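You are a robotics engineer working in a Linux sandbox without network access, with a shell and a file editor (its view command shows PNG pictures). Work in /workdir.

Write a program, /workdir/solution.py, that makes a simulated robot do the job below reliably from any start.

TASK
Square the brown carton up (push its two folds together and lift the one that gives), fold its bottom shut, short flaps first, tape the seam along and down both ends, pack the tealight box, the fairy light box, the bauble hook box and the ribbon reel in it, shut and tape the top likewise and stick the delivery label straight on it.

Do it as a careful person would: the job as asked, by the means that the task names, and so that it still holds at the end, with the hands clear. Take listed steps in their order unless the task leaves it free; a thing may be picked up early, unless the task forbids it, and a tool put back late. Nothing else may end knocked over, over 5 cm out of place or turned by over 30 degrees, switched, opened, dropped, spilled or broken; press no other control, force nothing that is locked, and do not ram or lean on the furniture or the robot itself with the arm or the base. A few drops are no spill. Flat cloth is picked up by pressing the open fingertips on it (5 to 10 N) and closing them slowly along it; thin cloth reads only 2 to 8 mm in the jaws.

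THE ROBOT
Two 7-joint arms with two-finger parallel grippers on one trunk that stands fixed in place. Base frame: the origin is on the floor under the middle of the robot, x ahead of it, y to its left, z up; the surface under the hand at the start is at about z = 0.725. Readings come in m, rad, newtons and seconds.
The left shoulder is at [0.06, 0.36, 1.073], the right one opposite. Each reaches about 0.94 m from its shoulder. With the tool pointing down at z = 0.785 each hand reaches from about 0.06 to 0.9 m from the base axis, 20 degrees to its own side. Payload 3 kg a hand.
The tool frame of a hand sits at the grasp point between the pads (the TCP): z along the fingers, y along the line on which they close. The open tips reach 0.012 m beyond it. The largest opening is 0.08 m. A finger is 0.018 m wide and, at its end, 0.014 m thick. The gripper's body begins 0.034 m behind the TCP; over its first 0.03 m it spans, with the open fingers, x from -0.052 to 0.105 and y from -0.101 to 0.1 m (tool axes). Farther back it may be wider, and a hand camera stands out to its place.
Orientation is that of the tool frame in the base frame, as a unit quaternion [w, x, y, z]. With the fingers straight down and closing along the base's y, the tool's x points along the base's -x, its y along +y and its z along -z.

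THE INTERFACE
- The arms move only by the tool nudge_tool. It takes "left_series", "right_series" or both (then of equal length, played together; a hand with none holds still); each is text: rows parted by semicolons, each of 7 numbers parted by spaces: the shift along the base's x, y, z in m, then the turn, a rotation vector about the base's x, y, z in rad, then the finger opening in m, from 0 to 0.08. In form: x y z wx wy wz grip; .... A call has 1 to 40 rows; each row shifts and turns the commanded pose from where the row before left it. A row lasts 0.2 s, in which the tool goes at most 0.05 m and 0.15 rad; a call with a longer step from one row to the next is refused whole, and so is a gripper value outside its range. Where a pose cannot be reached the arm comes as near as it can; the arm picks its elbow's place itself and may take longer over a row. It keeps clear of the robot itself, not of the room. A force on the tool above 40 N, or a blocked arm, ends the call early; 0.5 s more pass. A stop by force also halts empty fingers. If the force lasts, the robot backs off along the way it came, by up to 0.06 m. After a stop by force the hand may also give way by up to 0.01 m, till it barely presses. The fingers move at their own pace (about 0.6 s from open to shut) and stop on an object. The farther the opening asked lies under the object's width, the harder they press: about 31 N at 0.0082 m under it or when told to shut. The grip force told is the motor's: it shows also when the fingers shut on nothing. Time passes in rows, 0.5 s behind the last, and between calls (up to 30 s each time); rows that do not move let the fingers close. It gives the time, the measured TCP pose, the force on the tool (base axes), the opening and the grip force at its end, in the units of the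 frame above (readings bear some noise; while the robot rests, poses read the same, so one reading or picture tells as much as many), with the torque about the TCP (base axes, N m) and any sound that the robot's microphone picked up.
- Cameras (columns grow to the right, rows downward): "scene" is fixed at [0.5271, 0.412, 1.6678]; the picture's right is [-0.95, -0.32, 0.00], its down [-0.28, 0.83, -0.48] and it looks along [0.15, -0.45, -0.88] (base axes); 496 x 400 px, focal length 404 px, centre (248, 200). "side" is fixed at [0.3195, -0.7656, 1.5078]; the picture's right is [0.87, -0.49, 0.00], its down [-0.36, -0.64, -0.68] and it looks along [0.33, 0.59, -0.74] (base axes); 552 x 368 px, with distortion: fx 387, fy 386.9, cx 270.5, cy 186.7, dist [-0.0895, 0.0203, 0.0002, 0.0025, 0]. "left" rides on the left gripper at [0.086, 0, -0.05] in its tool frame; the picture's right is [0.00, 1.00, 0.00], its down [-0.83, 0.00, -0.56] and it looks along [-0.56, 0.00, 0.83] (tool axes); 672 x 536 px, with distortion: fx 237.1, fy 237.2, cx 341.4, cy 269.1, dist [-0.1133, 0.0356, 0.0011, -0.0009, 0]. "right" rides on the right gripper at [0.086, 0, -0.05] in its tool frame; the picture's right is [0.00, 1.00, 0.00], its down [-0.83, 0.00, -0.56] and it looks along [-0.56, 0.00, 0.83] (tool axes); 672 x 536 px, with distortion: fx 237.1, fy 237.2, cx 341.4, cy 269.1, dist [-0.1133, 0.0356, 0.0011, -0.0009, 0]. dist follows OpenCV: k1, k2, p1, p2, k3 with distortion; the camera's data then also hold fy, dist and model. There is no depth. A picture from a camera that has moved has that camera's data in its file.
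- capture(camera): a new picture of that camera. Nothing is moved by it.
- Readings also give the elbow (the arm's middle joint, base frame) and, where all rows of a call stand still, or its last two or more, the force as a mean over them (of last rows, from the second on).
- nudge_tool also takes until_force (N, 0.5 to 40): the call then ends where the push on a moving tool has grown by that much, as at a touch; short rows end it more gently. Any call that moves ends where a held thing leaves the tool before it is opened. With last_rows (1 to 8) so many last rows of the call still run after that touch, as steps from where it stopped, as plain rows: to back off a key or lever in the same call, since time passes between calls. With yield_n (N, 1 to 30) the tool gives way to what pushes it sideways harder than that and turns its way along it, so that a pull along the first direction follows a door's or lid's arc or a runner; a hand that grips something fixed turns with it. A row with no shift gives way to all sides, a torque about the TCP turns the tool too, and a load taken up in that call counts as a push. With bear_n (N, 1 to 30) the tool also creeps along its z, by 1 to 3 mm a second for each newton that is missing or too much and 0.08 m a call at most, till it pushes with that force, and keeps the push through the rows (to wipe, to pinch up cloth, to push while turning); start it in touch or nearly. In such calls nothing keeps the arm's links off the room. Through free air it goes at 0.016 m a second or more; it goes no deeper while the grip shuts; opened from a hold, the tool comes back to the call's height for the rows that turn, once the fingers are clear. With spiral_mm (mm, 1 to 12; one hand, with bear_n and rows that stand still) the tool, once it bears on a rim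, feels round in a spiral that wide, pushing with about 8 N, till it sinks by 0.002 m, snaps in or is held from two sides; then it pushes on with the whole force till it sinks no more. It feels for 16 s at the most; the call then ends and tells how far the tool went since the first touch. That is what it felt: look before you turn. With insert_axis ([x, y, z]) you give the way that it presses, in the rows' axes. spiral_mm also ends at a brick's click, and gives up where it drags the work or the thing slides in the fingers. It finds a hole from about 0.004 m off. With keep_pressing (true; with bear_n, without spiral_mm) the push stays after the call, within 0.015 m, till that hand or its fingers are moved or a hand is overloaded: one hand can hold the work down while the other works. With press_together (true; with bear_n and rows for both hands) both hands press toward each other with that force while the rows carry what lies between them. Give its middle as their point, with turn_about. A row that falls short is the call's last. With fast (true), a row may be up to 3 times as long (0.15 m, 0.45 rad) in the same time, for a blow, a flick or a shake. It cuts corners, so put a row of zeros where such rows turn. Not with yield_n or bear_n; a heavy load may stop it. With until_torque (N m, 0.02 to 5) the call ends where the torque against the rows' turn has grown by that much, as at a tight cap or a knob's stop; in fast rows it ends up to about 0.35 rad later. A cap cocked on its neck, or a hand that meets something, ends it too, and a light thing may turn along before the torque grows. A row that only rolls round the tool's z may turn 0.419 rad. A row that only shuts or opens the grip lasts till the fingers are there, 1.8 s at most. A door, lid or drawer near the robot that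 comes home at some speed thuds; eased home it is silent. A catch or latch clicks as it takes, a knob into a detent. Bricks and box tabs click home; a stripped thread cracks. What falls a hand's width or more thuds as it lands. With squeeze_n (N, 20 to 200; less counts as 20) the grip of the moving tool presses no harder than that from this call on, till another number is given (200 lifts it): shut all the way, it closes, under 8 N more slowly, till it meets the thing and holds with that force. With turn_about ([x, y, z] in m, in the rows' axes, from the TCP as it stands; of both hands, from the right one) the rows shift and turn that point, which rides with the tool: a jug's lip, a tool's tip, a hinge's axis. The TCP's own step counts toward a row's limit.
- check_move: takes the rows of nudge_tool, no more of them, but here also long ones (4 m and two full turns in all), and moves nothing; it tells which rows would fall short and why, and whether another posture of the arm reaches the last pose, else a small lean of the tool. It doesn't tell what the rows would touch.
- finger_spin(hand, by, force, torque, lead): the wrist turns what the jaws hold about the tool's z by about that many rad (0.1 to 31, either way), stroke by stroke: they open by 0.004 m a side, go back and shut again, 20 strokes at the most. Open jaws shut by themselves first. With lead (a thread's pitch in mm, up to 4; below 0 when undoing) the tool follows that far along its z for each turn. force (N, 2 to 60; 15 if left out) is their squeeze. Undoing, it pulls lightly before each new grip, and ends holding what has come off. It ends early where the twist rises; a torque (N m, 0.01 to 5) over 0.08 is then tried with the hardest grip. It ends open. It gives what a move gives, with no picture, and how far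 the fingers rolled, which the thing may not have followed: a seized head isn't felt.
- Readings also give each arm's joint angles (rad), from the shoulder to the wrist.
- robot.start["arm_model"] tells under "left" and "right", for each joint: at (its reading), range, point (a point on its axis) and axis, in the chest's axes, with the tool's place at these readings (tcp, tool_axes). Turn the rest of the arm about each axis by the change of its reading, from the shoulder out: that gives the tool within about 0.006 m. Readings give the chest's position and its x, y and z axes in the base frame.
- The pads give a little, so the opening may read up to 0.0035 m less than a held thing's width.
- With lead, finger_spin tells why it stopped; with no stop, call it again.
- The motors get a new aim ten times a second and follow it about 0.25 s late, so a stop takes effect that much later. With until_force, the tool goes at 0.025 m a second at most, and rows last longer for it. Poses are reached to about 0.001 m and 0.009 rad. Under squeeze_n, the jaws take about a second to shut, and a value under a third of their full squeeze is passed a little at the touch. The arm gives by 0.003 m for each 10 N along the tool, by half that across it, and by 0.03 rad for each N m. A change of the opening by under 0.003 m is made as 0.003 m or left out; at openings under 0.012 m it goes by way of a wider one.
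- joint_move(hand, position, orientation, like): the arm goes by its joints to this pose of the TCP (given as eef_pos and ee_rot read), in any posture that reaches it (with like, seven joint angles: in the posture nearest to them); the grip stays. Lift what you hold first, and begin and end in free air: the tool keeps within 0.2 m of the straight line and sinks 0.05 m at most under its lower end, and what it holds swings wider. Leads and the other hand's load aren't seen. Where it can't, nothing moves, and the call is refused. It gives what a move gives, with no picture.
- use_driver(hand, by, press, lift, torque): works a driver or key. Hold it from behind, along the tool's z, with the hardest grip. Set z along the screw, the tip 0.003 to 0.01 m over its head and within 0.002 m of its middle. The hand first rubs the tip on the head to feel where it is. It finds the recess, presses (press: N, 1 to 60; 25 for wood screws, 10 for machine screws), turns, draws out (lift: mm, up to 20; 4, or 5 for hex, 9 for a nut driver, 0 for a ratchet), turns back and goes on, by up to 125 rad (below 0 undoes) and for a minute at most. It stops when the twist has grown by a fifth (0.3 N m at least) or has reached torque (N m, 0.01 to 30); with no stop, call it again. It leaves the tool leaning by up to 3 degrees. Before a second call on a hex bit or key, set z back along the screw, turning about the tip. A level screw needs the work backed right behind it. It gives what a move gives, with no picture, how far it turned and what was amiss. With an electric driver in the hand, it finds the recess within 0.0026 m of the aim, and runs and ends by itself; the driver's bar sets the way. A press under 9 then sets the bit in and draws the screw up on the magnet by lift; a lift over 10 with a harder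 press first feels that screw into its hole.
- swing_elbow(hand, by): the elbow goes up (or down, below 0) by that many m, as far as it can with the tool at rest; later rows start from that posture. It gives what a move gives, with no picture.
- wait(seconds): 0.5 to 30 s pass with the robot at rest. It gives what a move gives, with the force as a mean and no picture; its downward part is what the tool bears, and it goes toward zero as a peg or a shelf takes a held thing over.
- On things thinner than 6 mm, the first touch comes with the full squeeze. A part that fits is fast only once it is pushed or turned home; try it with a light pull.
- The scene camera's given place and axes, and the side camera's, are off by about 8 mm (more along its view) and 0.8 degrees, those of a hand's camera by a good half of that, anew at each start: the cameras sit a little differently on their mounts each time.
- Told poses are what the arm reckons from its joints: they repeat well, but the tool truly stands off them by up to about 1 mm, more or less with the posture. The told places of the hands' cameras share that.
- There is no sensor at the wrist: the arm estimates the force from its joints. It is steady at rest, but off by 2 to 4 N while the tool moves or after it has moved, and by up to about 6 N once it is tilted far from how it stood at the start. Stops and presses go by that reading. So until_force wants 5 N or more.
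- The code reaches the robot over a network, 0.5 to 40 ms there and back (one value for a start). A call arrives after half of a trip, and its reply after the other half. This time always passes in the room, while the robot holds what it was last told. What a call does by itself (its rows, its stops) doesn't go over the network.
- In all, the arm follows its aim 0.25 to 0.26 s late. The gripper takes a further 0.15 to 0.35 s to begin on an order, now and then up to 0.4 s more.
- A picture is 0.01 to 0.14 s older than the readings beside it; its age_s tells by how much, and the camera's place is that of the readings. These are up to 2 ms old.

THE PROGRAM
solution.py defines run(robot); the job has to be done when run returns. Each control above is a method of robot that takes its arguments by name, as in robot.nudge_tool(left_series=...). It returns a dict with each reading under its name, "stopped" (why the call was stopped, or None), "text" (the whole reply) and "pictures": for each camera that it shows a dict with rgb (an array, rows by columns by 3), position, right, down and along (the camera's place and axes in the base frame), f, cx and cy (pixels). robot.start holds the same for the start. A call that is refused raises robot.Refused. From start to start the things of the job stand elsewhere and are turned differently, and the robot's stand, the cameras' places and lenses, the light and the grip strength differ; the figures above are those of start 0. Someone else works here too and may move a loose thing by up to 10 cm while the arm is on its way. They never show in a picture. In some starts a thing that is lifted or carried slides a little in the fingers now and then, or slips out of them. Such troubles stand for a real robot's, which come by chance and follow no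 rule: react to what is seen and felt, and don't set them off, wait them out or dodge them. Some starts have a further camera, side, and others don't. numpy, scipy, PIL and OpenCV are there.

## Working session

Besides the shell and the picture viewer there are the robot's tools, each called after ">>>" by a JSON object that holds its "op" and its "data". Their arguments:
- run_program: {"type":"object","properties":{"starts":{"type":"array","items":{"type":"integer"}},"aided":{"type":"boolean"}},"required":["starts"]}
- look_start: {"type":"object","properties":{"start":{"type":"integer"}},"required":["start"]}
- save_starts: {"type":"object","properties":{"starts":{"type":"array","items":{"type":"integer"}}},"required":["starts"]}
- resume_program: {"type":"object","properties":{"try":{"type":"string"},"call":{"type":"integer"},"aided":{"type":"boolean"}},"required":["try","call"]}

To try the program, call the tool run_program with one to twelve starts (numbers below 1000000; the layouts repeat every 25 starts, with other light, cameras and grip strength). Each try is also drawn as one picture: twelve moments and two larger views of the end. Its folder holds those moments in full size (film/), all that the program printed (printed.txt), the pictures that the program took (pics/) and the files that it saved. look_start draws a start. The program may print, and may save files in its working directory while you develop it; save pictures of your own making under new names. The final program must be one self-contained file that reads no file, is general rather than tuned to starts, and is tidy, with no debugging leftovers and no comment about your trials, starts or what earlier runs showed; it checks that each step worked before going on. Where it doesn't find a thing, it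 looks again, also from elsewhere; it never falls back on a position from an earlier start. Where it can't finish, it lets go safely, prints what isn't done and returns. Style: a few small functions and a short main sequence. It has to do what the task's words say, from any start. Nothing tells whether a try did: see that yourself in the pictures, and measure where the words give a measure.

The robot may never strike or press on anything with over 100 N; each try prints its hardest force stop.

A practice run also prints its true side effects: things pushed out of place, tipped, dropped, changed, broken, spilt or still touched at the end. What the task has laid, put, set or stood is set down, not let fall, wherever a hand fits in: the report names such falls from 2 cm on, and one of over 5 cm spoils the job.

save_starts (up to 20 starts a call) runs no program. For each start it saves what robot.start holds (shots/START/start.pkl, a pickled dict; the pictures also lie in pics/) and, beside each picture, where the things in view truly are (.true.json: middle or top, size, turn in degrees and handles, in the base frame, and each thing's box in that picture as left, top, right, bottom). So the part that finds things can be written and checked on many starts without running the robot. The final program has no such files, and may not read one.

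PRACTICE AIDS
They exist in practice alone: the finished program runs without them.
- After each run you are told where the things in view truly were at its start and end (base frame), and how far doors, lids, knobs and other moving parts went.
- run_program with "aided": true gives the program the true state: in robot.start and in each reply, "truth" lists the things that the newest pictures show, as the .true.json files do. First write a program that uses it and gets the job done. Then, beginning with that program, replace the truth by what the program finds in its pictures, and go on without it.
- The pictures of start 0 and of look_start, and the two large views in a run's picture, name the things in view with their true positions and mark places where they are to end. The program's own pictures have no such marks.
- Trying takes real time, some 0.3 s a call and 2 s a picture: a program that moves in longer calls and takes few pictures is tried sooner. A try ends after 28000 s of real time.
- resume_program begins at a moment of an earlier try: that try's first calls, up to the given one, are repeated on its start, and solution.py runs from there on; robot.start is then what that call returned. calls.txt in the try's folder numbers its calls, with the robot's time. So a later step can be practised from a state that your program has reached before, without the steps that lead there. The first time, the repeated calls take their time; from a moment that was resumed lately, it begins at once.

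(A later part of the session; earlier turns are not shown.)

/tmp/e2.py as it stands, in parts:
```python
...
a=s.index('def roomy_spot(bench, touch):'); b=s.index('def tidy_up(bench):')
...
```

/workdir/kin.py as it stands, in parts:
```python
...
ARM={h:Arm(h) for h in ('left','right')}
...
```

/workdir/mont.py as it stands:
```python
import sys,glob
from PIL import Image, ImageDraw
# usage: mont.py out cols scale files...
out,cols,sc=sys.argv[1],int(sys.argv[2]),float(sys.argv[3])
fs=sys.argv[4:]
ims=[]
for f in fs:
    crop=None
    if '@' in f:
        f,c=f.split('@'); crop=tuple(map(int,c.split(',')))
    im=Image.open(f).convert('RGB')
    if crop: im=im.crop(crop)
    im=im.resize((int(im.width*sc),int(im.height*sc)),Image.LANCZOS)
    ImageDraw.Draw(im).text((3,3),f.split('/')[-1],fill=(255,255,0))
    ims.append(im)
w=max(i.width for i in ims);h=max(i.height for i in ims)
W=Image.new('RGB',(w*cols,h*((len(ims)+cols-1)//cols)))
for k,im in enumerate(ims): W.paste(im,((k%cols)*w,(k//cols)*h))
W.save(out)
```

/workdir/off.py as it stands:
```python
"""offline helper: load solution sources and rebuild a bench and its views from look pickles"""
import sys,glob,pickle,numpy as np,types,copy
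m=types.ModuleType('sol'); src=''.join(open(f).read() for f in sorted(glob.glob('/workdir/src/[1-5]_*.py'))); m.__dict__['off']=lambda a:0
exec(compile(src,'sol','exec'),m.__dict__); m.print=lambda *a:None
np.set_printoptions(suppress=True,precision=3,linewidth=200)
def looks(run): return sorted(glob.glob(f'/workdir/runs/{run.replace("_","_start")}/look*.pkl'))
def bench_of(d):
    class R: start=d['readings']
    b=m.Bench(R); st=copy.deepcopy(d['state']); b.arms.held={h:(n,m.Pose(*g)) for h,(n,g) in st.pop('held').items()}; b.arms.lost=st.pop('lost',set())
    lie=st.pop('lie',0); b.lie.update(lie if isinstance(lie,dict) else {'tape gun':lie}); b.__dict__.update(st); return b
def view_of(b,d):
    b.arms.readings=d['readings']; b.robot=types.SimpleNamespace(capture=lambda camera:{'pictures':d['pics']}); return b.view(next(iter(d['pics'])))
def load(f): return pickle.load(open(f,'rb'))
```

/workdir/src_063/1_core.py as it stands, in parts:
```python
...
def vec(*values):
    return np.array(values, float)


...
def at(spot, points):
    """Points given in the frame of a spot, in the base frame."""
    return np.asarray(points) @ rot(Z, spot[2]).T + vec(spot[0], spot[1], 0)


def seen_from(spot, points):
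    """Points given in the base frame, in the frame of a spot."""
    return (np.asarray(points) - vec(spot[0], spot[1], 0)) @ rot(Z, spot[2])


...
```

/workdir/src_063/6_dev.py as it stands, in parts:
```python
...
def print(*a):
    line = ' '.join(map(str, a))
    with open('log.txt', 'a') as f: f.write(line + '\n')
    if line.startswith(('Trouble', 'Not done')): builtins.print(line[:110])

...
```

View /workdir/runs/063_start162/film.png

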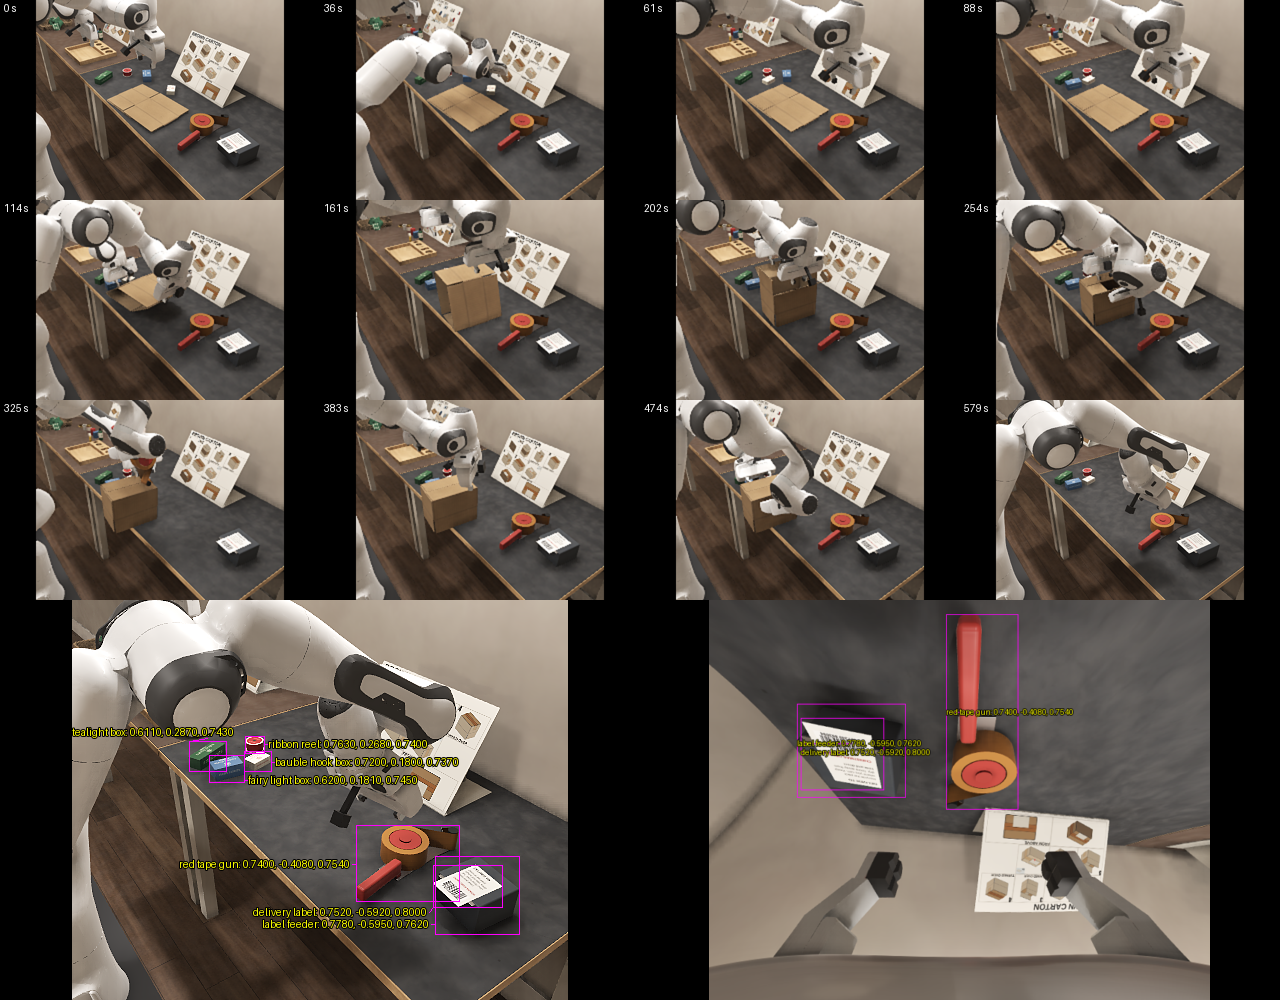

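```bash
cd /workdir && python3 - <<'P'
import pickle,glob,numpy as np
for s in (153,159,162,160,161,154,157,174):
    for f in sorted(glob.glob(f'/workdir/runs/063_start{s}/look*.pkl')):
        d=pickle.load(open(f,'rb'))
        if ('stays' in f or 'put_gun' in f) and 'right' in d['pics'] and d['readings']['right_eef_pos'][1]<-0.3:
            print(s,f.split('/')[-1][:34],d['call'],d['readings']['right_eef_pos'],d['readings']['right_joint angles'])
S=pickle.load(open('/workdir/shots/0/start.pkl','rb'))
for j in S['arm_model']['right']['joints'] if 'joints' in S['arm_model']['right'] else S['arm_model']['right']: print(j)
P
cat kin.py
```

```text
153 look037_close_in_stays.pkl 131 [0.6874, -0.4075, 0.8143] [-0.171, 0.578, 0.096, 2.133, 0.061, 0.093, -0.241]
153 look038_run_tape_put_gun_back.pkl 150 [0.6846, -0.4035, 0.9039] [-2.059, -0.911, 1.902, 2.059, 1.401, 0.808, -1.018]
153 look089_close_in_stays.pkl 321 [0.6873, -0.4035, 0.8138] [-0.37, 0.6, 0.244, 2.117, -0.405, 0.11, 0.124]
159 look034_close_in_stays.pkl 116 [0.684, -0.5044, 0.813] [-0.511, 0.621, 0.262, 2.086, -0.072, 0.12, -0.335]
159 look035_run_tape_put_gun_back.pkl 135 [0.6825, -0.504, 0.9034] [-0.36, 0.396, 0.136, 2.121, 0.204, 0.302, -0.51]
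159 look086_close_in_stays.pkl 304 [0.6845, -0.5042, 0.8139] [-0.649, 0.651, 0.367, 2.059, -0.445, 0.168, -0.023]
162 look035_close_in_stays.pkl 126 [0.6946, -0.4347, 0.8127] [-0.37, 0.614, 0.23, 2.091, -0.094, 0.119, -0.278]
162 look036_run_tape_put_gun_back.pkl 145 [0.6944, -0.4346, 0.9048] [-0.138, 0.389, 0.03, 2.122, 0.276, 0.298, -0.529]
162 look076_close_in_stays.pkl 232 [0.6984, -0.4334, 0.8137] [-0.326, 0.613, 0.201, 2.079, 0.007, 0.129, -0.347]
160 look037_close_in_stays.pkl 131 [0.6843, -0.505, 0.8142] [-0.079, 0.606, -0.103, 2.032, 0.71, 0.222, -0.922]
160 look038_run_tape_put_gun_back.pkl 150 [0.6844, -0.5035, 0.9039] [0.003, 0.41, -0.216, 2.089, 0.525, 0.36, -0.744]
160 look089_close_in_stays.pkl 321 [0.6851, -0.5039, 0.8141] [-0.41, 0.607, 0.185, 2.075, 0.126, 0.145, -0.496]
160 look090_run_tape_put_gun_back.pkl 340 [0.6839, -0.5036, 0.9044] [-2.255, -0.972, 1.876, 1.998, 1.457, 0.93, -1.19]
161 look034_close_in_stays.pkl 116 [0.6825, -0.4538, 0.8141] [-0.194, 0.578, 0.073, 2.119, 0.342, 0.106, -0.557]
161 look035_run_tape_put_gun_back.pkl 135 [0.6834, -0.4534, 0.9039] [-0.164, 0.374, 0.026, 2.157, 0.264, 0.272, -0.473]
161 look100_close_in_stays.pkl 345 [0.6853, -0.4538, 0.8136] [-0.342, 0.592, 0.18, 2.121, -0.026, 0.098, -0.271]
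161 look101_run_tape_put_gun_back.pkl 364 [0.683, -0.4536, 0.9038] [-2.11, -1.058, 1.808, 2.039, 1.517, 0.97, -1.112]
154 look048_close_in_stays.pkl 159 [0.6805, -0.4927, 0.814] [-0.211, 0.586, 0.026, 2.107, 0.271, 0.108, -0.379]
154 look049_run_tape_put_gun_back.pkl 178 [0.6793, -0.4924, 0.9041] [-0.152, 0.379, -0.047, 2.149, 0.204, 0.274, -0.3]
154 look100_close_in_stays.pkl 349 [0.6836, -0.4936, 0.8138] [-0.415, 0.606, 0.168, 2.096, -0.264, 0.105, 0.052]
154 look101_run_tape_put_gun_back.pkl 368 [0.6813, -0.4913, 0.9041] [-0.192, 0.382, -0.009, 2.147, 0.171, 0.269, -0.276]
154 look124_close_in_stays.pkl 421 [0.6863, -0.4916, 0.8143] [-0.241, 0.597, 0.047, 2.091, 0.157, 0.108, -0.281]
154 look125_run_tape_put_gun_back.pkl 440 [0.68, -0.4921, 0.9046] [-0.157, 0.379, -0.042, 2.15, 0.202, 0.269, -0.302]
154 look148_close_in_stays.pkl 493 [0.6851, -0.493, 0.8132] [-0.176, 0.597, -0.007, 2.087, 0.281, 0.115, -0.374]
154 look149_run_tape_put_gun_back.pkl 512 [0.6812, -0.4916, 0.9039] [-0.101, 0.384, -0.094, 2.147, 0.248, 0.269, -0.333]
154 look172_close_in_stays.pkl 565 [0.6843, -0.4918, 0.8142] [-0.131, 0.595, -0.04, 2.086, 0.368, 0.124, -0.442]
154 look173_run_tape_put_gun_back.pkl 584 [0.681, -0.4918, 0.9048] [-0.047, 0.386, -0.147, 2.142, 0.305, 0.281, -0.37]
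157 look031_close_in_stays.pkl 99 [0.7266, -0.4431, 0.8154] [0.024, 0.663, -0.119, 1.958, 0.38, 0.183, -0.361]
157 look032_run_tape_put_gun_back.pkl 118 [0.7258, -0.4432, 0.9041] [0.03, 0.469, -0.147, 2.005, 0.229, 0.33, -0.232]
157 look083_close_in_stays.pkl 288 [0.7268, -0.4436, 0.8136] [-0.262, 0.667, 0.12, 1.967, -0.185, 0.168, 0.063]
157 look084_run_tape_put_gun_back.pkl 307 [0.727, -0.4431, 0.9031] [-2.217, -1.004, 1.934, 1.892, 1.381, 0.846, -0.843]
174 look043_close_in_stays.pkl 138 [0.7953, -0.426, 0.8142] [0.136, 0.831, -0.234, 1.649, 0.553, 0.367, -0.545]
174 look044_run_tape_put_gun_back.pkl 157 [0.7954, -0.4224, 0.9045] [0.122, 0.649, -0.229, 1.703, 0.372, 0.473, -0.394]
174 look097_close_in_stays.pkl 329 [0.7992, -0.4235, 0.8135] [-0.202, 0.824, 0.122, 1.655, -0.084, 0.325, -0.105]
174 look098_run_tape_put_gun_back.pkl 348 [0.7957, -0.4217, 0.904] [-2.328, -1.176, 1.906, 1.607, 1.436, 0.997, -0.827]
at
range
point
axis
slides
tcp
tool_axes
import numpy as np, pickle
from scipy.spatial.transform import Rotation as Rot
from scipy.optimize import least_squares
S=pickle.load(open('/workdir/shots/0/start.pkl','rb'))
CH=np.array(S['chest position'])
def _rod(a,t):
    K=np.array([[0,-a[2],a[1]],[a[2],0,-a[0]],[-a[1],a[0],0]])
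    return np.eye(3)+np.sin(t)*K+(1-np.cos(t))*K@K
class Arm:
    def __init__(s,h):
        m=S['arm_model'][h]; s.h=h
        s.at=np.array(m['at']); s.rng=np.array(m['range']); s.pt=np.array(m['point'])+CH; s.ax=np.array(m['axis']); s.ax/=np.linalg.norm(s.ax,axis=1)[:,None]
        s.tcp=np.array(m['tcp'])+CH; s.R0=Rot.from_matrix(np.array(m['tool_axes']).T).as_matrix()
    def fk(s,q,full=False):
        R=np.eye(3); t=np.zeros(3); P=[];A=[]
        for i in range(7):
            p=R@s.pt[i]+t; a=R@s.ax[i]; P.append(p);A.append(a)
            M=_rod(a,q[i]-s.at[i]); R=M@R; t=M@(t-p)+p
        if full: return R@s.tcp+t,R@s.R0,np.array(P),np.array(A)
        return R@s.tcp+t,R@s.R0
    def ik(s,p,R,q0,it=60,margin=0.03,qn=None):
        q=np.array(q0,float); lo=s.rng[:,0]+margin; hi=s.rng[:,1]-margin
        for k in range(it):
            p1,R1,P,A=s.fk(q,True)
            e=np.r_[p-p1,0.3*Rot.from_matrix(R@R1.T).as_rotvec()]
            if np.linalg.norm(e)<2e-4: break
            J=np.vstack([np.cross(A,p1-P).T,0.3*A.T])
            w=np.ones(7)
            for _ in range(3):
                Jw=J*w
                dq=w*(Jw.T@np.linalg.solve(Jw@Jw.T+1e-4*np.eye(6),e))
                bad=((q<=lo+1e-6)&(dq<0))|((q>=hi-1e-6)&(dq>0))
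                if not bad.any(): break
                w[bad]=0
            m=np.abs(dq).max()
            if m>0.3: dq*=0.3/m
            q=np.clip(q+dq,lo,hi)
        return q,np.linalg.norm(e)
    def margin(s,q): return np.minimum(q-s.rng[:,0],s.rng[:,1]-q)
ARM={h:Arm(h) for h in ('left','right')}
def rot(axis, deg):
    axis = np.asarray(axis, float)
    return Rot.from_rotvec(axis / np.linalg.norm(axis) * np.radians(deg)).as_matrix()
X, Y, Z = np.eye(3)
DOWN = np.diag([-1.0, 1.0, -1.0])
def follow(h,way,q=None,verbose=True):
    a=ARM[h]; q=a.at.copy() if q is None else q
    p,R=a.fk(q); worst=0
    for p1,R1 in way:
        p1=np.array(p1,float); rv=Rot.from_matrix(R1@R.T).as_rotvec(); n=int(max(np.linalg.norm(p1-p)/0.03,np.linalg.norm(rv)/0.1))+1
        w=0
        for k in range(1,n+1):
            q,e=a.ik(p+(p1-p)*k/n,Rot.from_rotvec(rv*k/n).as_matrix()@R,q); w=max(w,e)
        p,R=p1,R1; worst=max(worst,w)
        if verbose:
            P=a.fk(q,True)[2]
            print(h[0],p1.round(3),f'err {w:.4f} end {e:.4f}',q.round(2),'elb',P[3].round(2),'wr',P[5].round(2))
    return q,worst
```

```bash
cd /workdir && python3 - <<'P'
import glob,re
for f in sorted(glob.glob('runs/05[56]_*/log.txt')+glob.glob('runs/06[23]_*/log.txt')):
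    L=[l.rstrip() for l in open(f) if 'sight' not in l]
    for i,l in enumerate(L):
        if l.startswith('   gun 0') and i+2<len(L) and L[i+1].startswith('   roll') and L[i+2].startswith('   roll'):
            N=lambda s:[float(x) for x in re.findall(r'-?\d+\.\d*',s)]
            g=N(l); a=N(L[i+1]); b=N(L[i+2]); pr=[x for x in L[:i] if 'pressed' in x][-1]
            tp=next((x for x in L[i:i+14] if 'taped' in x),'')
            print(f[5:17],'grip',g[1],'press',N(pr)[2],'| wall F',a[4],'M',a[7],'w',a[8],'off',a[12:15],'rip' in L[i+1],'| top F',b[4],b[6],'M',b[7],'w',b[8],b[12:15],L[i+2].count('rip'),tp[8:])
P
```

```text
062_start141 grip 39.9 press 19.6 | wall F 6.1 M -0.7 w 0.0218 off [6.0, -1.6, -1.4] True | top F 4.5 14.5 M -0.03 w 0.0218 [2.1, 0.4, 6.3] 3  [1. 1. 1.] [60, 62]
062_start142 grip 24.1 press 17.9 | wall F 3.9 M -0.6 w 0.0221 off [6.2, -1.0, -1.6] False | top F 2.6 3.9 M -0.08 w 0.0218 [2.3, 0.7, 6.0] 3  [1. 1. 1.] [61, 41]
062_start142 grip 23.5 press 20.1 | wall F 4.8 M -0.79 w 0.0221 off [7.0, -1.1, -1.5] True | top F 1.5 4.9 M -0.19 w 0.0218 [2.8, 0.8, 6.1] 3  [1. 1. 1.] [75, 80]
062_start143 grip 24.8 press 20.3 | wall F 3.7 M -0.56 w 0.022 off [4.6, -1.8, -1.1] True | top F -0.9 14.0 M 0.16 w 0.022 [0.7, 0.6, 5.2] 5  [1. 1. 1.] [61, 62]
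062_start144 grip 37.7 press 15.4 | wall F 3.8 M -0.72 w 0.0219 off [7.8, -1.5, -4.1] True | top F 2.3 16.5 M 0.06 w 0.0219 [1.7, -0.7, 4.5] 5  [1. 1. 1.] [61, 64]
062_start144 grip 38.2 press 17.2 | wall F 5.2 M -1.13 w 0.0219 off [9.0, -1.9, -2.4] True | top F 2.1 15.4 M 0.19 w 0.0219 [1.5, 0.1, 4.8] 4  [1. 1. 1.] [80, 80]
062_start145 grip 23.0 press 17.7 | wall F 4.8 M -0.82 w 0.0222 off [4.2, -1.2, -1.3] True | top F 1.6 14.1 M 0.2 w 0.022 [-0.4, 0.7, 7.0] 2  [1. 1. 1.] [60, 60]
062_start147 grip 29.2 press 19.3 | wall F 3.6 M -0.63 w 0.022 off [6.3, -1.2, -1.1] True | top F 2.9 13.5 M 0.14 w 0.0219 [0.5, -0.1, 6.2] 5  [1. 1. 1.] [59, 61]
062_start147 grip 28.8 press 19.0 | wall F 4.9 M -0.61 w 0.022 off [7.4, -2.3, -2.9] True | top F -0.3 15.5 M 0.04 w 0.0219 [1.1, -1.6, 4.5] 4  [1. 1. 1.] [80, 80]
062_start148 grip 23.1 press 18.6 | wall F 4.5 M -0.93 w 0.0221 off [6.3, -0.8, -1.4] True | top F 1.8 10.9 M -0.19 w 0.022 [0.9, 0.0, 6.0] 4  [1. 1. 1.] [62, 63]
062_start148 grip 23.3 press 19.9 | wall F 5.0 M -0.96 w 0.0223 off [5.2, -2.3, -0.9] True | top F 1.4 10.1 M -0.26 w 0.022 [0.2, -1.1, 5.1] 3  [1. 1. 1.] [80, 80]
062_start151 grip 36.7 press 18.5 | wall F 5.9 M -1.02 w 0.0218 off [6.8, -2.1, -0.2] True | top F 1.1 12.9 M -0.1 w 0.0218 [0.1, 0.5, 6.4] 4  [1. 1. 1.] [62, 63]
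062_start152 grip 31.7 press 20.8 | wall F 6.1 M -0.86 w 0.022 off [5.3, -0.6, -3.5] True | top F 2.1 9.5 M -0.1 w 0.022 [-0.8, 0.6, 2.5] 5  [1. 1. 1.] [60, 59]
063_start153 grip 33.9 press 19.1 | wall F 2.5 M -0.72 w 0.022 off [5.0, -1.7, -2.1] False | top F 3.2 19.2 M 0.13 w 0.022 [2.0, -0.4, 6.9] 4  [1. 1. 1.] [60, 63]
063_start153 grip 34.2 press 20.7 | wall F 2.2 M -0.59 w 0.022 off [5.2, -0.6, -1.3] False | top F 1.7 15.0 M 0.04 w 0.022 [2.3, 0.7, 5.8] 3 
063_start154 grip 22.0 press 19.5 | wall F 4.3 M -0.5 w 0.0221 off [5.8, -1.6, -1.2] True | top F 2.7 11.7 M 0.36 w 0.0221 [0.6, 0.8, 7.0] 2  [1. 1. 1.] [59, 64]
063_start154 grip 21.5 press 20.3 | wall F 3.6 M -0.53 w 0.0221 off [5.5, -1.4, -1.6] False | top F 2.6 15.2 M 0.11 w 0.0221 [1.9, 0.1, 6.8] 2  [1. 1. 0.] [77, 43]
063_start154 grip 22.0 press 19.3 | wall F 2.8 M -0.59 w 0.0221 off [4.8, -1.7, -1.3] False | top F 0.6 10.7 M 0.25 w 0.0221 [0.8, -0.5, 5.7] 2  [1. 1. 0.] [76, 41]
063_start154 grip 22.0 press 21.6 | wall F 3.7 M -0.52 w 0.0221 off [6.1, -1.2, -1.2] False | top F 1.9 9.8 M 0.24 w 0.0221 [1.9, -0.5, 6.0] 2  [1.  1.  0.5] [80, 55]
063_start154 grip 22.2 press 16.9 | wall F 3.8 M -0.38 w 0.0221 off [7.7, -0.6, -0.9] True | top F 1.7 10.5 M 0.23 w 0.0221 [2.3, 1.0, 6.7] 2  [1. 1. 1.] [80, 80]
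063_start155 grip 24.4 press 18.0 | wall F 4.3 M -0.88 w 0.0222 off [5.0, -1.5, -2.0] True | top F 3.6 12.6 M -0.1 w 0.0218 [1.0, 0.8, 7.0] 3  [1. 1. 1.] [60, 62]
063_start155 grip 24.1 press 19.9 | wall F 3.5 M -1.02 w 0.0218 off [6.6, -2.8, -1.6] True | top F 0.8 12.1 M -0.33 w 0.0218 [1.8, -0.6, 5.9] 3  [1. 1. 1.] [80, 80]
063_start156 grip 41.1 press 19.6 | wall F 6.8 M -0.78 w 0.0219 off [7.2, -0.9, -1.8] True | top F 2.4 16.3 M -0.01 w 0.0219 [1.4, 1.3, 7.1] 4  [1. 1. 1.] [59, 64]
063_start156 grip 41.4 press 21.3 | wall F 6.1 M -0.87 w 0.0219 off [7.2, -2.3, -1.6] True | top F 2.1 13.9 M -0.03 w 0.0219 [1.5, 0.2, 6.0] 4  [1. 1. 1.] [80, 80]
063_start157 grip 43.1 press 19.3 | wall F 3.8 M -0.66 w 0.0219 off [6.7, -2.2, -1.3] True | top F 0.5 8.4 M 0.08 w 0.0219 [0.1, -0.5, 4.8] 4  [1. 1. 1.] [61, 63]
063_start157 grip 43.7 press 19.4 | wall F 2.0 M -0.66 w 0.0219 off [6.7, -2.6, -2.0] True | top F 0.8 11.6 M 0.28 w 0.0219 [0.1, -0.3, 4.4] 2  [1. 1. 1.] [80, 80]
063_start158 grip 39.3 press 17.3 | wall F 1.5 M -0.83 w 0.0218 off [7.1, -2.1, -1.6] True | top F 0.9 14.6 M 0.04 w 0.0218 [1.7, -0.3, 7.0] 4  [1. 1. 1.] [61, 62]
063_start158 grip 38.8 press 18.7 | wall F 4.7 M -1.17 w 0.0221 off [8.4, -1.3, -0.5] True | top F -1.2 11.9 M -0.19 w 0.0218 [2.5, -0.4, 5.7] 4  [1. 1. 1.] [80, 80]
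063_start159 grip 27.7 press 15.9 | wall F 5.7 M -0.65 w 0.022 off [5.6, -2.1, -2.1] True | top F 3.7 10.0 M 0.12 w 0.022 [0.6, -0.2, 5.1] 3  [1. 1. 1.] [61, 61]
063_start159 grip 28.5 press 21.9 | wall F 7.2 M -0.62 w 0.022 off [6.6, -1.6, -1.8] True | top F 3.8 13.4 M 0.07 w 0.022 [1.6, 1.0, 6.0] 4 
063_start160 grip 32.8 press 17.0 | wall F 5.4 M -0.56 w 0.0219 off [7.3, -1.8, -2.2] True | top F 3.3 10.9 M 0.23 w 0.0219 [1.2, 0.6, 5.0] 3  [1. 1. 1.] [60, 63]
063_start160 grip 33.5 press 21.8 | wall F 7.1 M -0.66 w 0.0221 off [7.3, -1.2, -1.9] True | top F 2.2 12.5 M 0.11 w 0.0219 [0.8, 0.7, 5.9] 4  [1. 1. 1.] [80, 80]
063_start161 grip 34.9 press 21.1 | wall F 5.1 M -0.54 w 0.0219 off [6.1, -2.6, -1.8] True | top F 1.4 8.7 M 0.21 w 0.0219 [1.9, 0.3, 6.4] 4  [1. 1. 1.] [60, 62]
063_start161 grip 35.1 press 18.0 | wall F 4.2 M -0.5 w 0.0219 off [7.2, -1.9, -1.4] True | top F 2.0 9.7 M 0.3 w 0.0219 [1.7, 0.0, 4.9] 3  [1. 1. 1.] [80, 80]
063_start162 grip 20.4 press 18.6 | wall F 3.4 M -0.7 w 0.0223 off [4.3, -2.8, -1.1] True | top F 5.0 3.5 M -0.81 w 0.0257 [6.6, -3.2, 2.9] 2  [0.05 0.   1.  ] [10, 62]
063_start162 grip 21.2 press 22.4 | wall F 4.9 M -0.77 w 0.0223 off [4.5, -2.2, -1.0] True | top F 5.6 -1.8 M -1.11 w 0.0262 [5.4, -2.3, 1.3] 1 
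063_start163 grip 40.1 press 21.3 | wall F 6.4 M -0.63 w 0.022 off [7.1, -1.4, -1.0] True | top F 1.9 10.5 M 0.25 w 0.022 [-0.3, 0.5, 5.6] 4  [1. 1. 1.] [61, 63]
063_start163 grip 40.3 press 22.0 | wall F 4.2 M -0.85 w 0.022 off [7.7, -2.1, -0.5] True | top F 2.5 12.0 M 0.22 w 0.022 [2.2, -0.3, 5.3] 3  [1. 1. 1.] [80, 80]
063_start174 grip 25.2 press 19.5 | wall F -0.1 M -0.78 w 0.0221 off [5.0, -1.8, -1.0] False | top F -0.7 8.0 M -0.03 w 0.0218 [0.6, 0.1, 6.6] 4  [1. 1. 1.] [60, 61]
063_start174 grip 25.1 press 19.8 | wall F 2.9 M -0.74 w 0.0221 off [6.2, -0.9, -2.1] True | top F 0.2 10.6 M -0.02 w 0.0218 [1.4, 0.8, 5.0] 4  [1. 1. 1.] [80, 80]
```

```bash
cd /workdir && cat lk.py; ls runs/063_start154 | grep is_taped | tr '\n' ' '; python3 - <<'P'
import pickle,glob,numpy as np
from off import m
np.set_printoptions(suppress=True,precision=4,linewidth=200)
for s in (154,162,153,155,174,160):
    for f in sorted(glob.glob(f'/workdir/runs/063_start{s}/look*.pkl')):
        d=pickle.load(open(f,'rb')); T=d['truth']; st=d['state']
        if 'stays' in f and 'right' in d['pics'] and d['readings']['right_eef_pos'][1]<-0.3:
            g=T.get('red tape gun'); c=T.get('brown carton inside'); 
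            gs=st['spot']['tape gun']; cs=st['spot']['carton']
            out=[s,f.split('/')[-1][:10]]
            if g: tg=m.at(m.vec(*g['centre'][:2],g['yaw']),m.vec(.0344,.0084,0)); out+=['gun err',m.seen_from(gs,tg)[:2]*1000,round(g['yaw']-gs[2],1)]
            rw=T.get('brown carton right wall'); lw=T.get('brown carton left wall'); fw=T.get('brown carton'); bw=T.get('brown carton back wall')
            for k,w in (('R',rw),('L',lw),('F',fw),('B',bw)):
                if w: out+=[k,(m.seen_from(cs,m.vec(*w['centre']))[:2]*1000).round(1)]
            print(*out)
P
```

```text
"""lk.py out cols scale run:idx[:cam][@crop]... montage of look pickles"""
import sys,glob,pickle,cv2,os,subprocess
fs=[]
for a in sys.argv[4:]:
    crop=''
    if '@' in a: a,crop=a.split('@'); crop='@'+crop
    r,i,*c=a.split(':'); L=sorted(glob.glob(f'runs/{r.replace("_","_start")}{"" if "_" in r else "*"}/look*.pkl')); f=L[int(i)] if i.startswith('-') else [x for x in L if f'look{int(i):03d}' in x][0]
    d=pickle.load(open(f,'rb'))
    for cam in c or d['pics']:
        o=f'/tmp/{r}_{os.path.basename(f)[4:-4]}_{cam}.png'; cv2.imwrite(o,d['pics'][cam]['rgb'][...,::-1]); fs.append(o+crop)
subprocess.run(['python3','mont.py',*sys.argv[1:4],*fs])
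look052_tape_is_taped.pkl look053_tape_is_taped.pkl look054_tape_is_taped.pkl look055_tape_is_taped.pkl look104_tape_is_taped.pkl look105_tape_is_taped.pkl look106_tape_is_taped.pkl look107_tape_is_taped.pkl look118_tape_is_taped.pkl look119_tape_is_taped.pkl look120_tape_is_taped.pkl look121_tape_is_taped.pkl look128_tape_is_taped.pkl look129_tape_is_taped.pkl look130_tape_is_taped.pkl look131_tape_is_taped.pkl look142_tape_is_taped.pkl look143_tape_is_taped.pkl look144_tape_is_taped.pkl look145_tape_is_taped.pkl look152_tape_is_taped.pkl look153_tape_is_taped.pkl look154_tape_is_taped.pkl look155_tape_is_taped.pkl look166_tape_is_taped.pkl look167_tape_is_taped.pkl look168_tape_is_taped.pkl look169_tape_is_taped.pkl look176_tape_is_taped.pkl look177_tape_is_taped.pkl look178_tape_is_taped.pkl look179_tape_is_taped.pkl 154 look048_cl gun err [0.4357 0.8662] 0.3 R [-112.4    0. ] F [-0.4 76.4] B [ -0.7 -77.7]
154 look100_cl gun err [1.0435 0.6149] 0.4 L [-112.3   -0.7] F [-0.5 76.6] B [ -0.9 -77.1]
154 look124_cl gun err [-1.0244 -0.5778] -0.4 L [-113.    -0.6] F [-1.2 76.7] B [ -0.6 -76.9]
154 look148_cl gun err [0.9407 0.4853] -0.3 L [-111.9   -0.9] F [ 0.  75.4] B [  0.7 -78.2]
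154 look172_cl gun err [ 0.9676 -0.0791] -0.2 L [-111.5   -1.1] F [-0.3 75.6] B [  0.7 -77.8]
162 look035_cl gun err [-0.3189 -0.3463] -0.4 R [-112.6    0.8] F [-0.  76.4] B [ -1.  -77.3]
162 look076_cl gun err [-0.4256 -0.5747] -0.3 R [-112.6   -2.6] F [ 2.3 74.9] B [ -4.  -78.2]
153 look037_cl gun err [0.4227 0.3455] -0.4 R [-115.6   -1.2] F [-1.8 75.5] B [ -4.5 -78.2]
153 look089_cl gun err [0.2768 0.1935] 0.4 L [-115.2   -0.2] F [-5.3 76.7] B [ -1.3 -76.7]
155 look037_cl gun err [0.9606 0.0818] 0.1 R [-112.8   -2.3] F [-0.8 75.6] B [ -1.1 -78.7]
155 look099_cl gun err [1.7167 0.3988] 0.6 L [-112.1   -0.8] F [-0.9 75.8] B [ -0.  -77.6]
174 look043_cl gun err [1.4638 2.9833] 0.6 R [-114.4   -0.9] F [ 0.5 76.7] B [ -5.7 -76.4]
174 look097_cl gun err [0.8913 2.6112] 0.3 L [-112.3    1.5] F [-4.2 78.4] B [  2.7 -74.6]
160 look037_cl gun err [-0.4104  0.6727] -0.0 R [-112.1    0.3] F [ 0.7 76.2] B [ -1.  -78.1]
160 look089_cl gun err [-0.5054  1.1154] -0.4 L [-112.    -1.1] F [-0.8 76.3] B [ -0.1 -78.1]
```

```bash
cd /workdir && python3 lk.py /tmp/a.png 3 0.7 063_154:55 063_154:107 063_154:131 063_154:155 063_154:179 063_162:44
```

```text
(no output)
```

View /tmp/a.png

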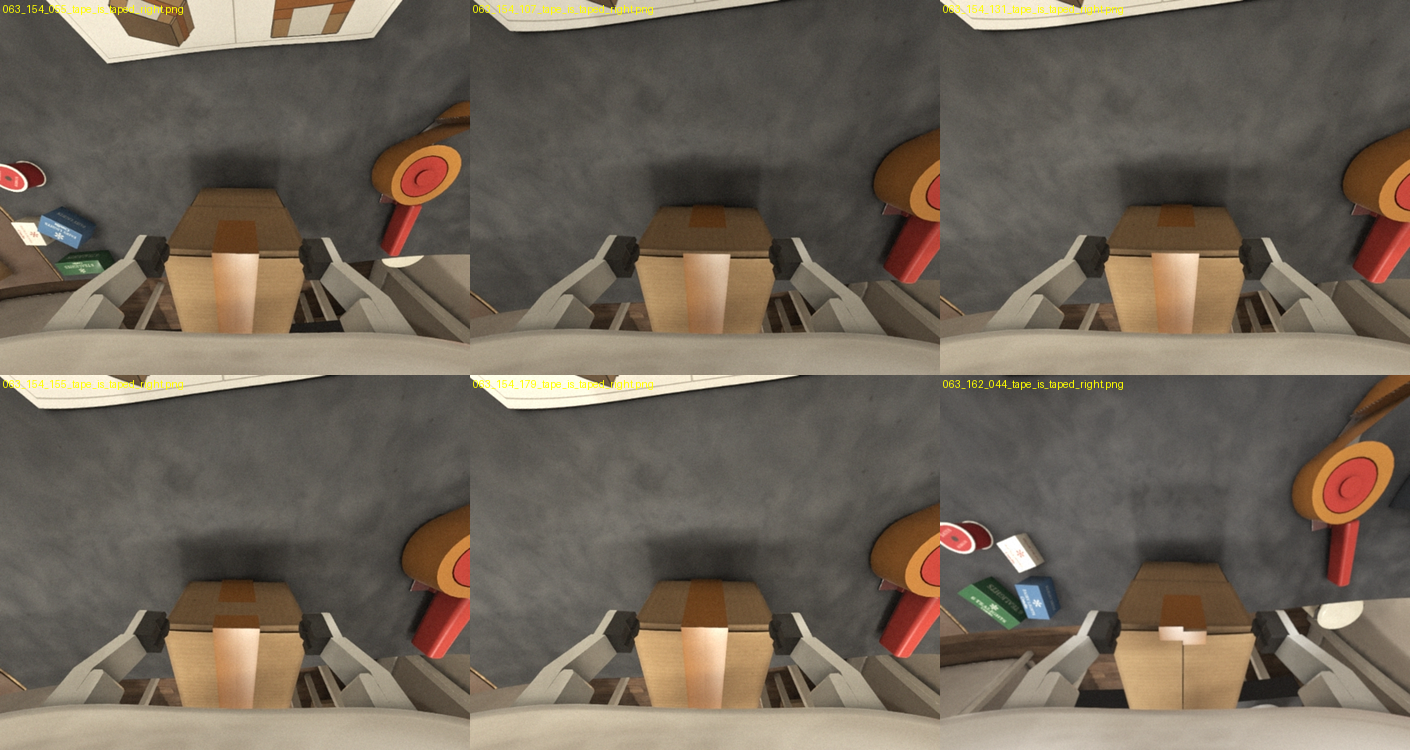

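```bash
cd /workdir && python3 - <<'P'
from kin import *
print(ARM['right'].rng, ARM['right'].ax.round(2), ARM['right'].pt.round(3))
P
grep -h -A3 'Trouble: right hand' runs/063_start153/log.txt | tail -8 | cut -c1-300; grep -l 'joint 5, 6' runs/*/log.txt runs/*/printed.txt; grep -h untangle runs/06[23]*/log.txt | sort | uniq | head -60
```

```text
[[-2.86234  2.86234]
 [-1.72788  1.72788]
 [-2.86234  2.86234]
 [ 0.10472  3.03687]
 [-2.86234  2.86234]
 [-0.57596  3.12414]
 [-3.64774  2.07694]] [[ 0.    0.    1.  ]
 [-0.07  1.    0.  ]
 [-0.03 -0.    1.  ]
 [-0.09  1.   -0.  ]
 [ 0.84  0.08 -0.54]
 [-0.09  1.    0.  ]
 [ 0.    0.   -1.  ]] [[ 0.06  -0.36   1.073]
 [ 0.06  -0.36   1.073]
 [ 0.05  -0.361  1.389]
 [ 0.132 -0.353  1.392]
 [ 0.498 -0.319  1.253]
 [ 0.498 -0.319  1.253]
 [ 0.586 -0.311  1.146]]
Trouble: right hand out of reach, approached as far as the arm can: row 1 (row 1: joint 5, 6 at its end (1 is at the shoulder); short by 0.026 m and 0.017 rad)
   ['attempt:1827', 'withdraw:1819', 'park:797', 'travel:205', 'move:179', 'require:33'] 735.8
Trouble: right hand out of reach, approached as far as the arm can: row 1 (row 1: joint 5, 6 at its end (1 is at the shoulder); short by 0.031 m and 0.017 rad)
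   ['attempt:1827', 'withdraw:1819', 'park:797', 'travel:205', 'move:179', 'require:33'] 739.8
Trouble: right hand out of reach, approached as far as the arm can: row 1 (row 1: joint 5, 6 at its end (1 is at the shoulder); short by 0.022 m and 0.017 rad)
   ['attempt:1827', 'withdraw:1819', 'park:797', 'travel:205', 'move:179', 'require:33'] 743.9
   untangle left [0.318, 0.559, 0.248, 1.325, 0.3, 1.133, -1.328]
   untangle right [-0.593, 0.34, 0.606, 1.82, 2.876, -0.571, -3.093]
runs/050_start2/log.txt
runs/063_start153/log.txt
runs/063_start159/log.txt
runs/063_start162/log.txt
runs/063_start153/printed.txt
runs/063_start159/printed.txt
runs/063_start162/printed.txt
   untangle left [-0.264, 0.129, 0.166, 1.967, -0.03, 1.049, -0.086]
   untangle left [-0.881, 0.164, 0.815, 1.953, -0.136, 1.08, -0.003]
   untangle left [-0.909, 0.159, 0.841, 1.965, -0.138, 1.063, -0.002]
   untangle left [-0.955, 0.178, 0.894, 1.951, -0.157, 1.084, 0.01]
   untangle left [-0.995, 0.19, 0.939, 1.95, -0.173, 1.087, 0.016]
   untangle left [-1.007, 0.188, 0.951, 1.955, -0.173, 1.08, 0.019]
   untangle left [-1.028, 0.197, 0.976, 1.95, -0.188, 1.087, 0.03]
   untangle left [-1.089, 0.223, 1.045, 1.944, -0.215, 1.096, 0.045]
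   untangle left [-1.963, -0.621, 1.641, 1.92, 0.661, 1.25, -0.541]
   untangle left [-1.976, -0.62, 1.653, 1.913, 0.658, 1.243, -0.548]
   untangle left [-1.981, -0.525, 1.702, 1.927, 0.562, 1.199, -0.483]
   untangle left [-2.105, -0.297, 1.913, 1.95, 0.316, 1.107, -0.319]
   untangle left [0.003, 0.126, -0.115, 1.967, 0.016, 1.052, -0.115]
   untangle left [0.07, 0.129, -0.182, 1.967, 0.024, 1.052, -0.122]
   untangle left [0.096, 0.133, -0.209, 1.96, 0.031, 1.058, -0.129]
   untangle left [0.318, 0.559, 0.248, 1.325, 0.3, 1.133, -1.328]
   untangle left [0.367, 0.14, -0.492, 1.967, 0.079, 1.056, -0.161]
   untangle left [0.548, 0.161, -0.682, 1.963, 0.115, 1.059, -0.183]
   untangle left [0.7, 0.166, -0.841, 1.957, 0.14, 1.075, -0.202]
   untangle left [0.731, 0.173, -0.876, 1.953, 0.154, 1.082, -0.211]
   untangle left [0.737, 0.176, -0.883, 1.955, 0.154, 1.073, -0.213]
   untangle left [0.745, 0.188, -0.894, 1.974, 0.171, 1.054, -0.225]
   untangle left [1.014, 0.291, -1.201, 1.955, 0.305, 1.094, -0.319]
   untangle right [-0.593, 0.34, 0.606, 1.82, 2.876, -0.571, -3.093]
   untangle right [-0.904, 0.201, 0.709, 1.897, -0.143, 1.094, -0.138]
   untangle right [-0.946, 0.209, 0.756, 1.897, -0.161, 1.098, -0.131]
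   untangle right [-1.1, 0.257, 0.932, 1.887, -0.23, 1.114, -0.079]
   untangle right [-1.456, 0.81, 1.543, 1.838, -0.833, 1.374, 0.288]
   untangle right [-1.456, 0.869, 1.578, 1.829, -0.878, 1.412, 0.321]
   untangle right [-1.459, 0.817, 1.552, 1.841, -0.843, 1.374, 0.295]
   untangle right [-2.154, -0.789, 1.606, 1.847, 0.81, 1.351, -0.759]
   untangle right [-2.161, -0.906, 1.541, 1.829, 0.922, 1.435, -0.817]
   untangle right [-2.161, -0.927, 1.529, 1.829, 0.937, 1.45, -0.829]
   untangle right [-2.162, -0.796, 1.602, 1.84, 0.824, 1.368, -0.77]
   untangle right [-2.162, -0.967, 1.51, 1.827, 0.97, 1.477, -0.834]
   untangle right [-2.164, -0.902, 1.548, 1.824, 0.906, 1.435, -0.805]
   untangle right [-2.169, -0.949, 1.522, 1.82, 0.956, 1.473, -0.826]
   untangle right [0.51, 0.22, -0.801, 1.894, 0.183, 1.101, -0.36]
   untangle right [0.515, 0.218, -0.805, 1.895, 0.18, 1.103, -0.365]
   untangle right [0.529, 0.22, -0.819, 1.897, 0.185, 1.1, -0.363]
   untangle right [0.56, 0.23, -0.855, 1.894, 0.192, 1.105, -0.367]
   untangle right [0.653, 0.258, -0.96, 1.894, 0.241, 1.108, -0.4]
   untangle right [0.672, 0.265, -0.983, 1.895, 0.25, 1.108, -0.403]
   untangle right [0.688, 0.274, -1.002, 1.894, 0.26, 1.112, -0.415]
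   untangle right [0.798, 0.335, -1.136, 1.888, 0.339, 1.131, -0.466]
   untangle right [0.824, 0.356, -1.173, 1.885, 0.365, 1.141, -0.49]
   untangle right [0.84, 0.365, -1.189, 1.888, 0.375, 1.136, -0.485]
   untangle right [0.902, 0.454, -1.293, 1.876, 0.478, 1.178, -0.555]
   untangle right [0.946, 0.557, -1.382, 1.866, 0.585, 1.227, -0.625]
   untangle right [0.948, 0.527, -1.368, 1.874, 0.557, 1.206, -0.607]
   untangle right [0.953, 0.555, -1.386, 1.869, 0.579, 1.218, -0.623]
   untangle right [0.956, 0.578, -1.403, 1.866, 0.609, 1.237, -0.641]
   untangle right [0.967, 0.595, -1.417, 1.866, 0.621, 1.241, -0.649]
   untangle right [0.967, 0.627, -1.435, 1.861, 0.656, 1.264, -0.672]
   untangle right [0.983, 0.757, -1.518, 1.847, 0.787, 1.34, -0.749]
   untangle right [0.984, 0.813, -1.55, 1.841, 0.838, 1.374, -0.77]
   untangle right [1.84, -0.361, -1.965, 1.885, -0.367, 1.138, 0.009]
   untangle right [1.857, -0.347, -1.986, 1.885, -0.344, 1.138, -0.005]
   untangle right [2.142, -0.225, -2.325, 1.89, -0.18, 1.105, -0.113]
```

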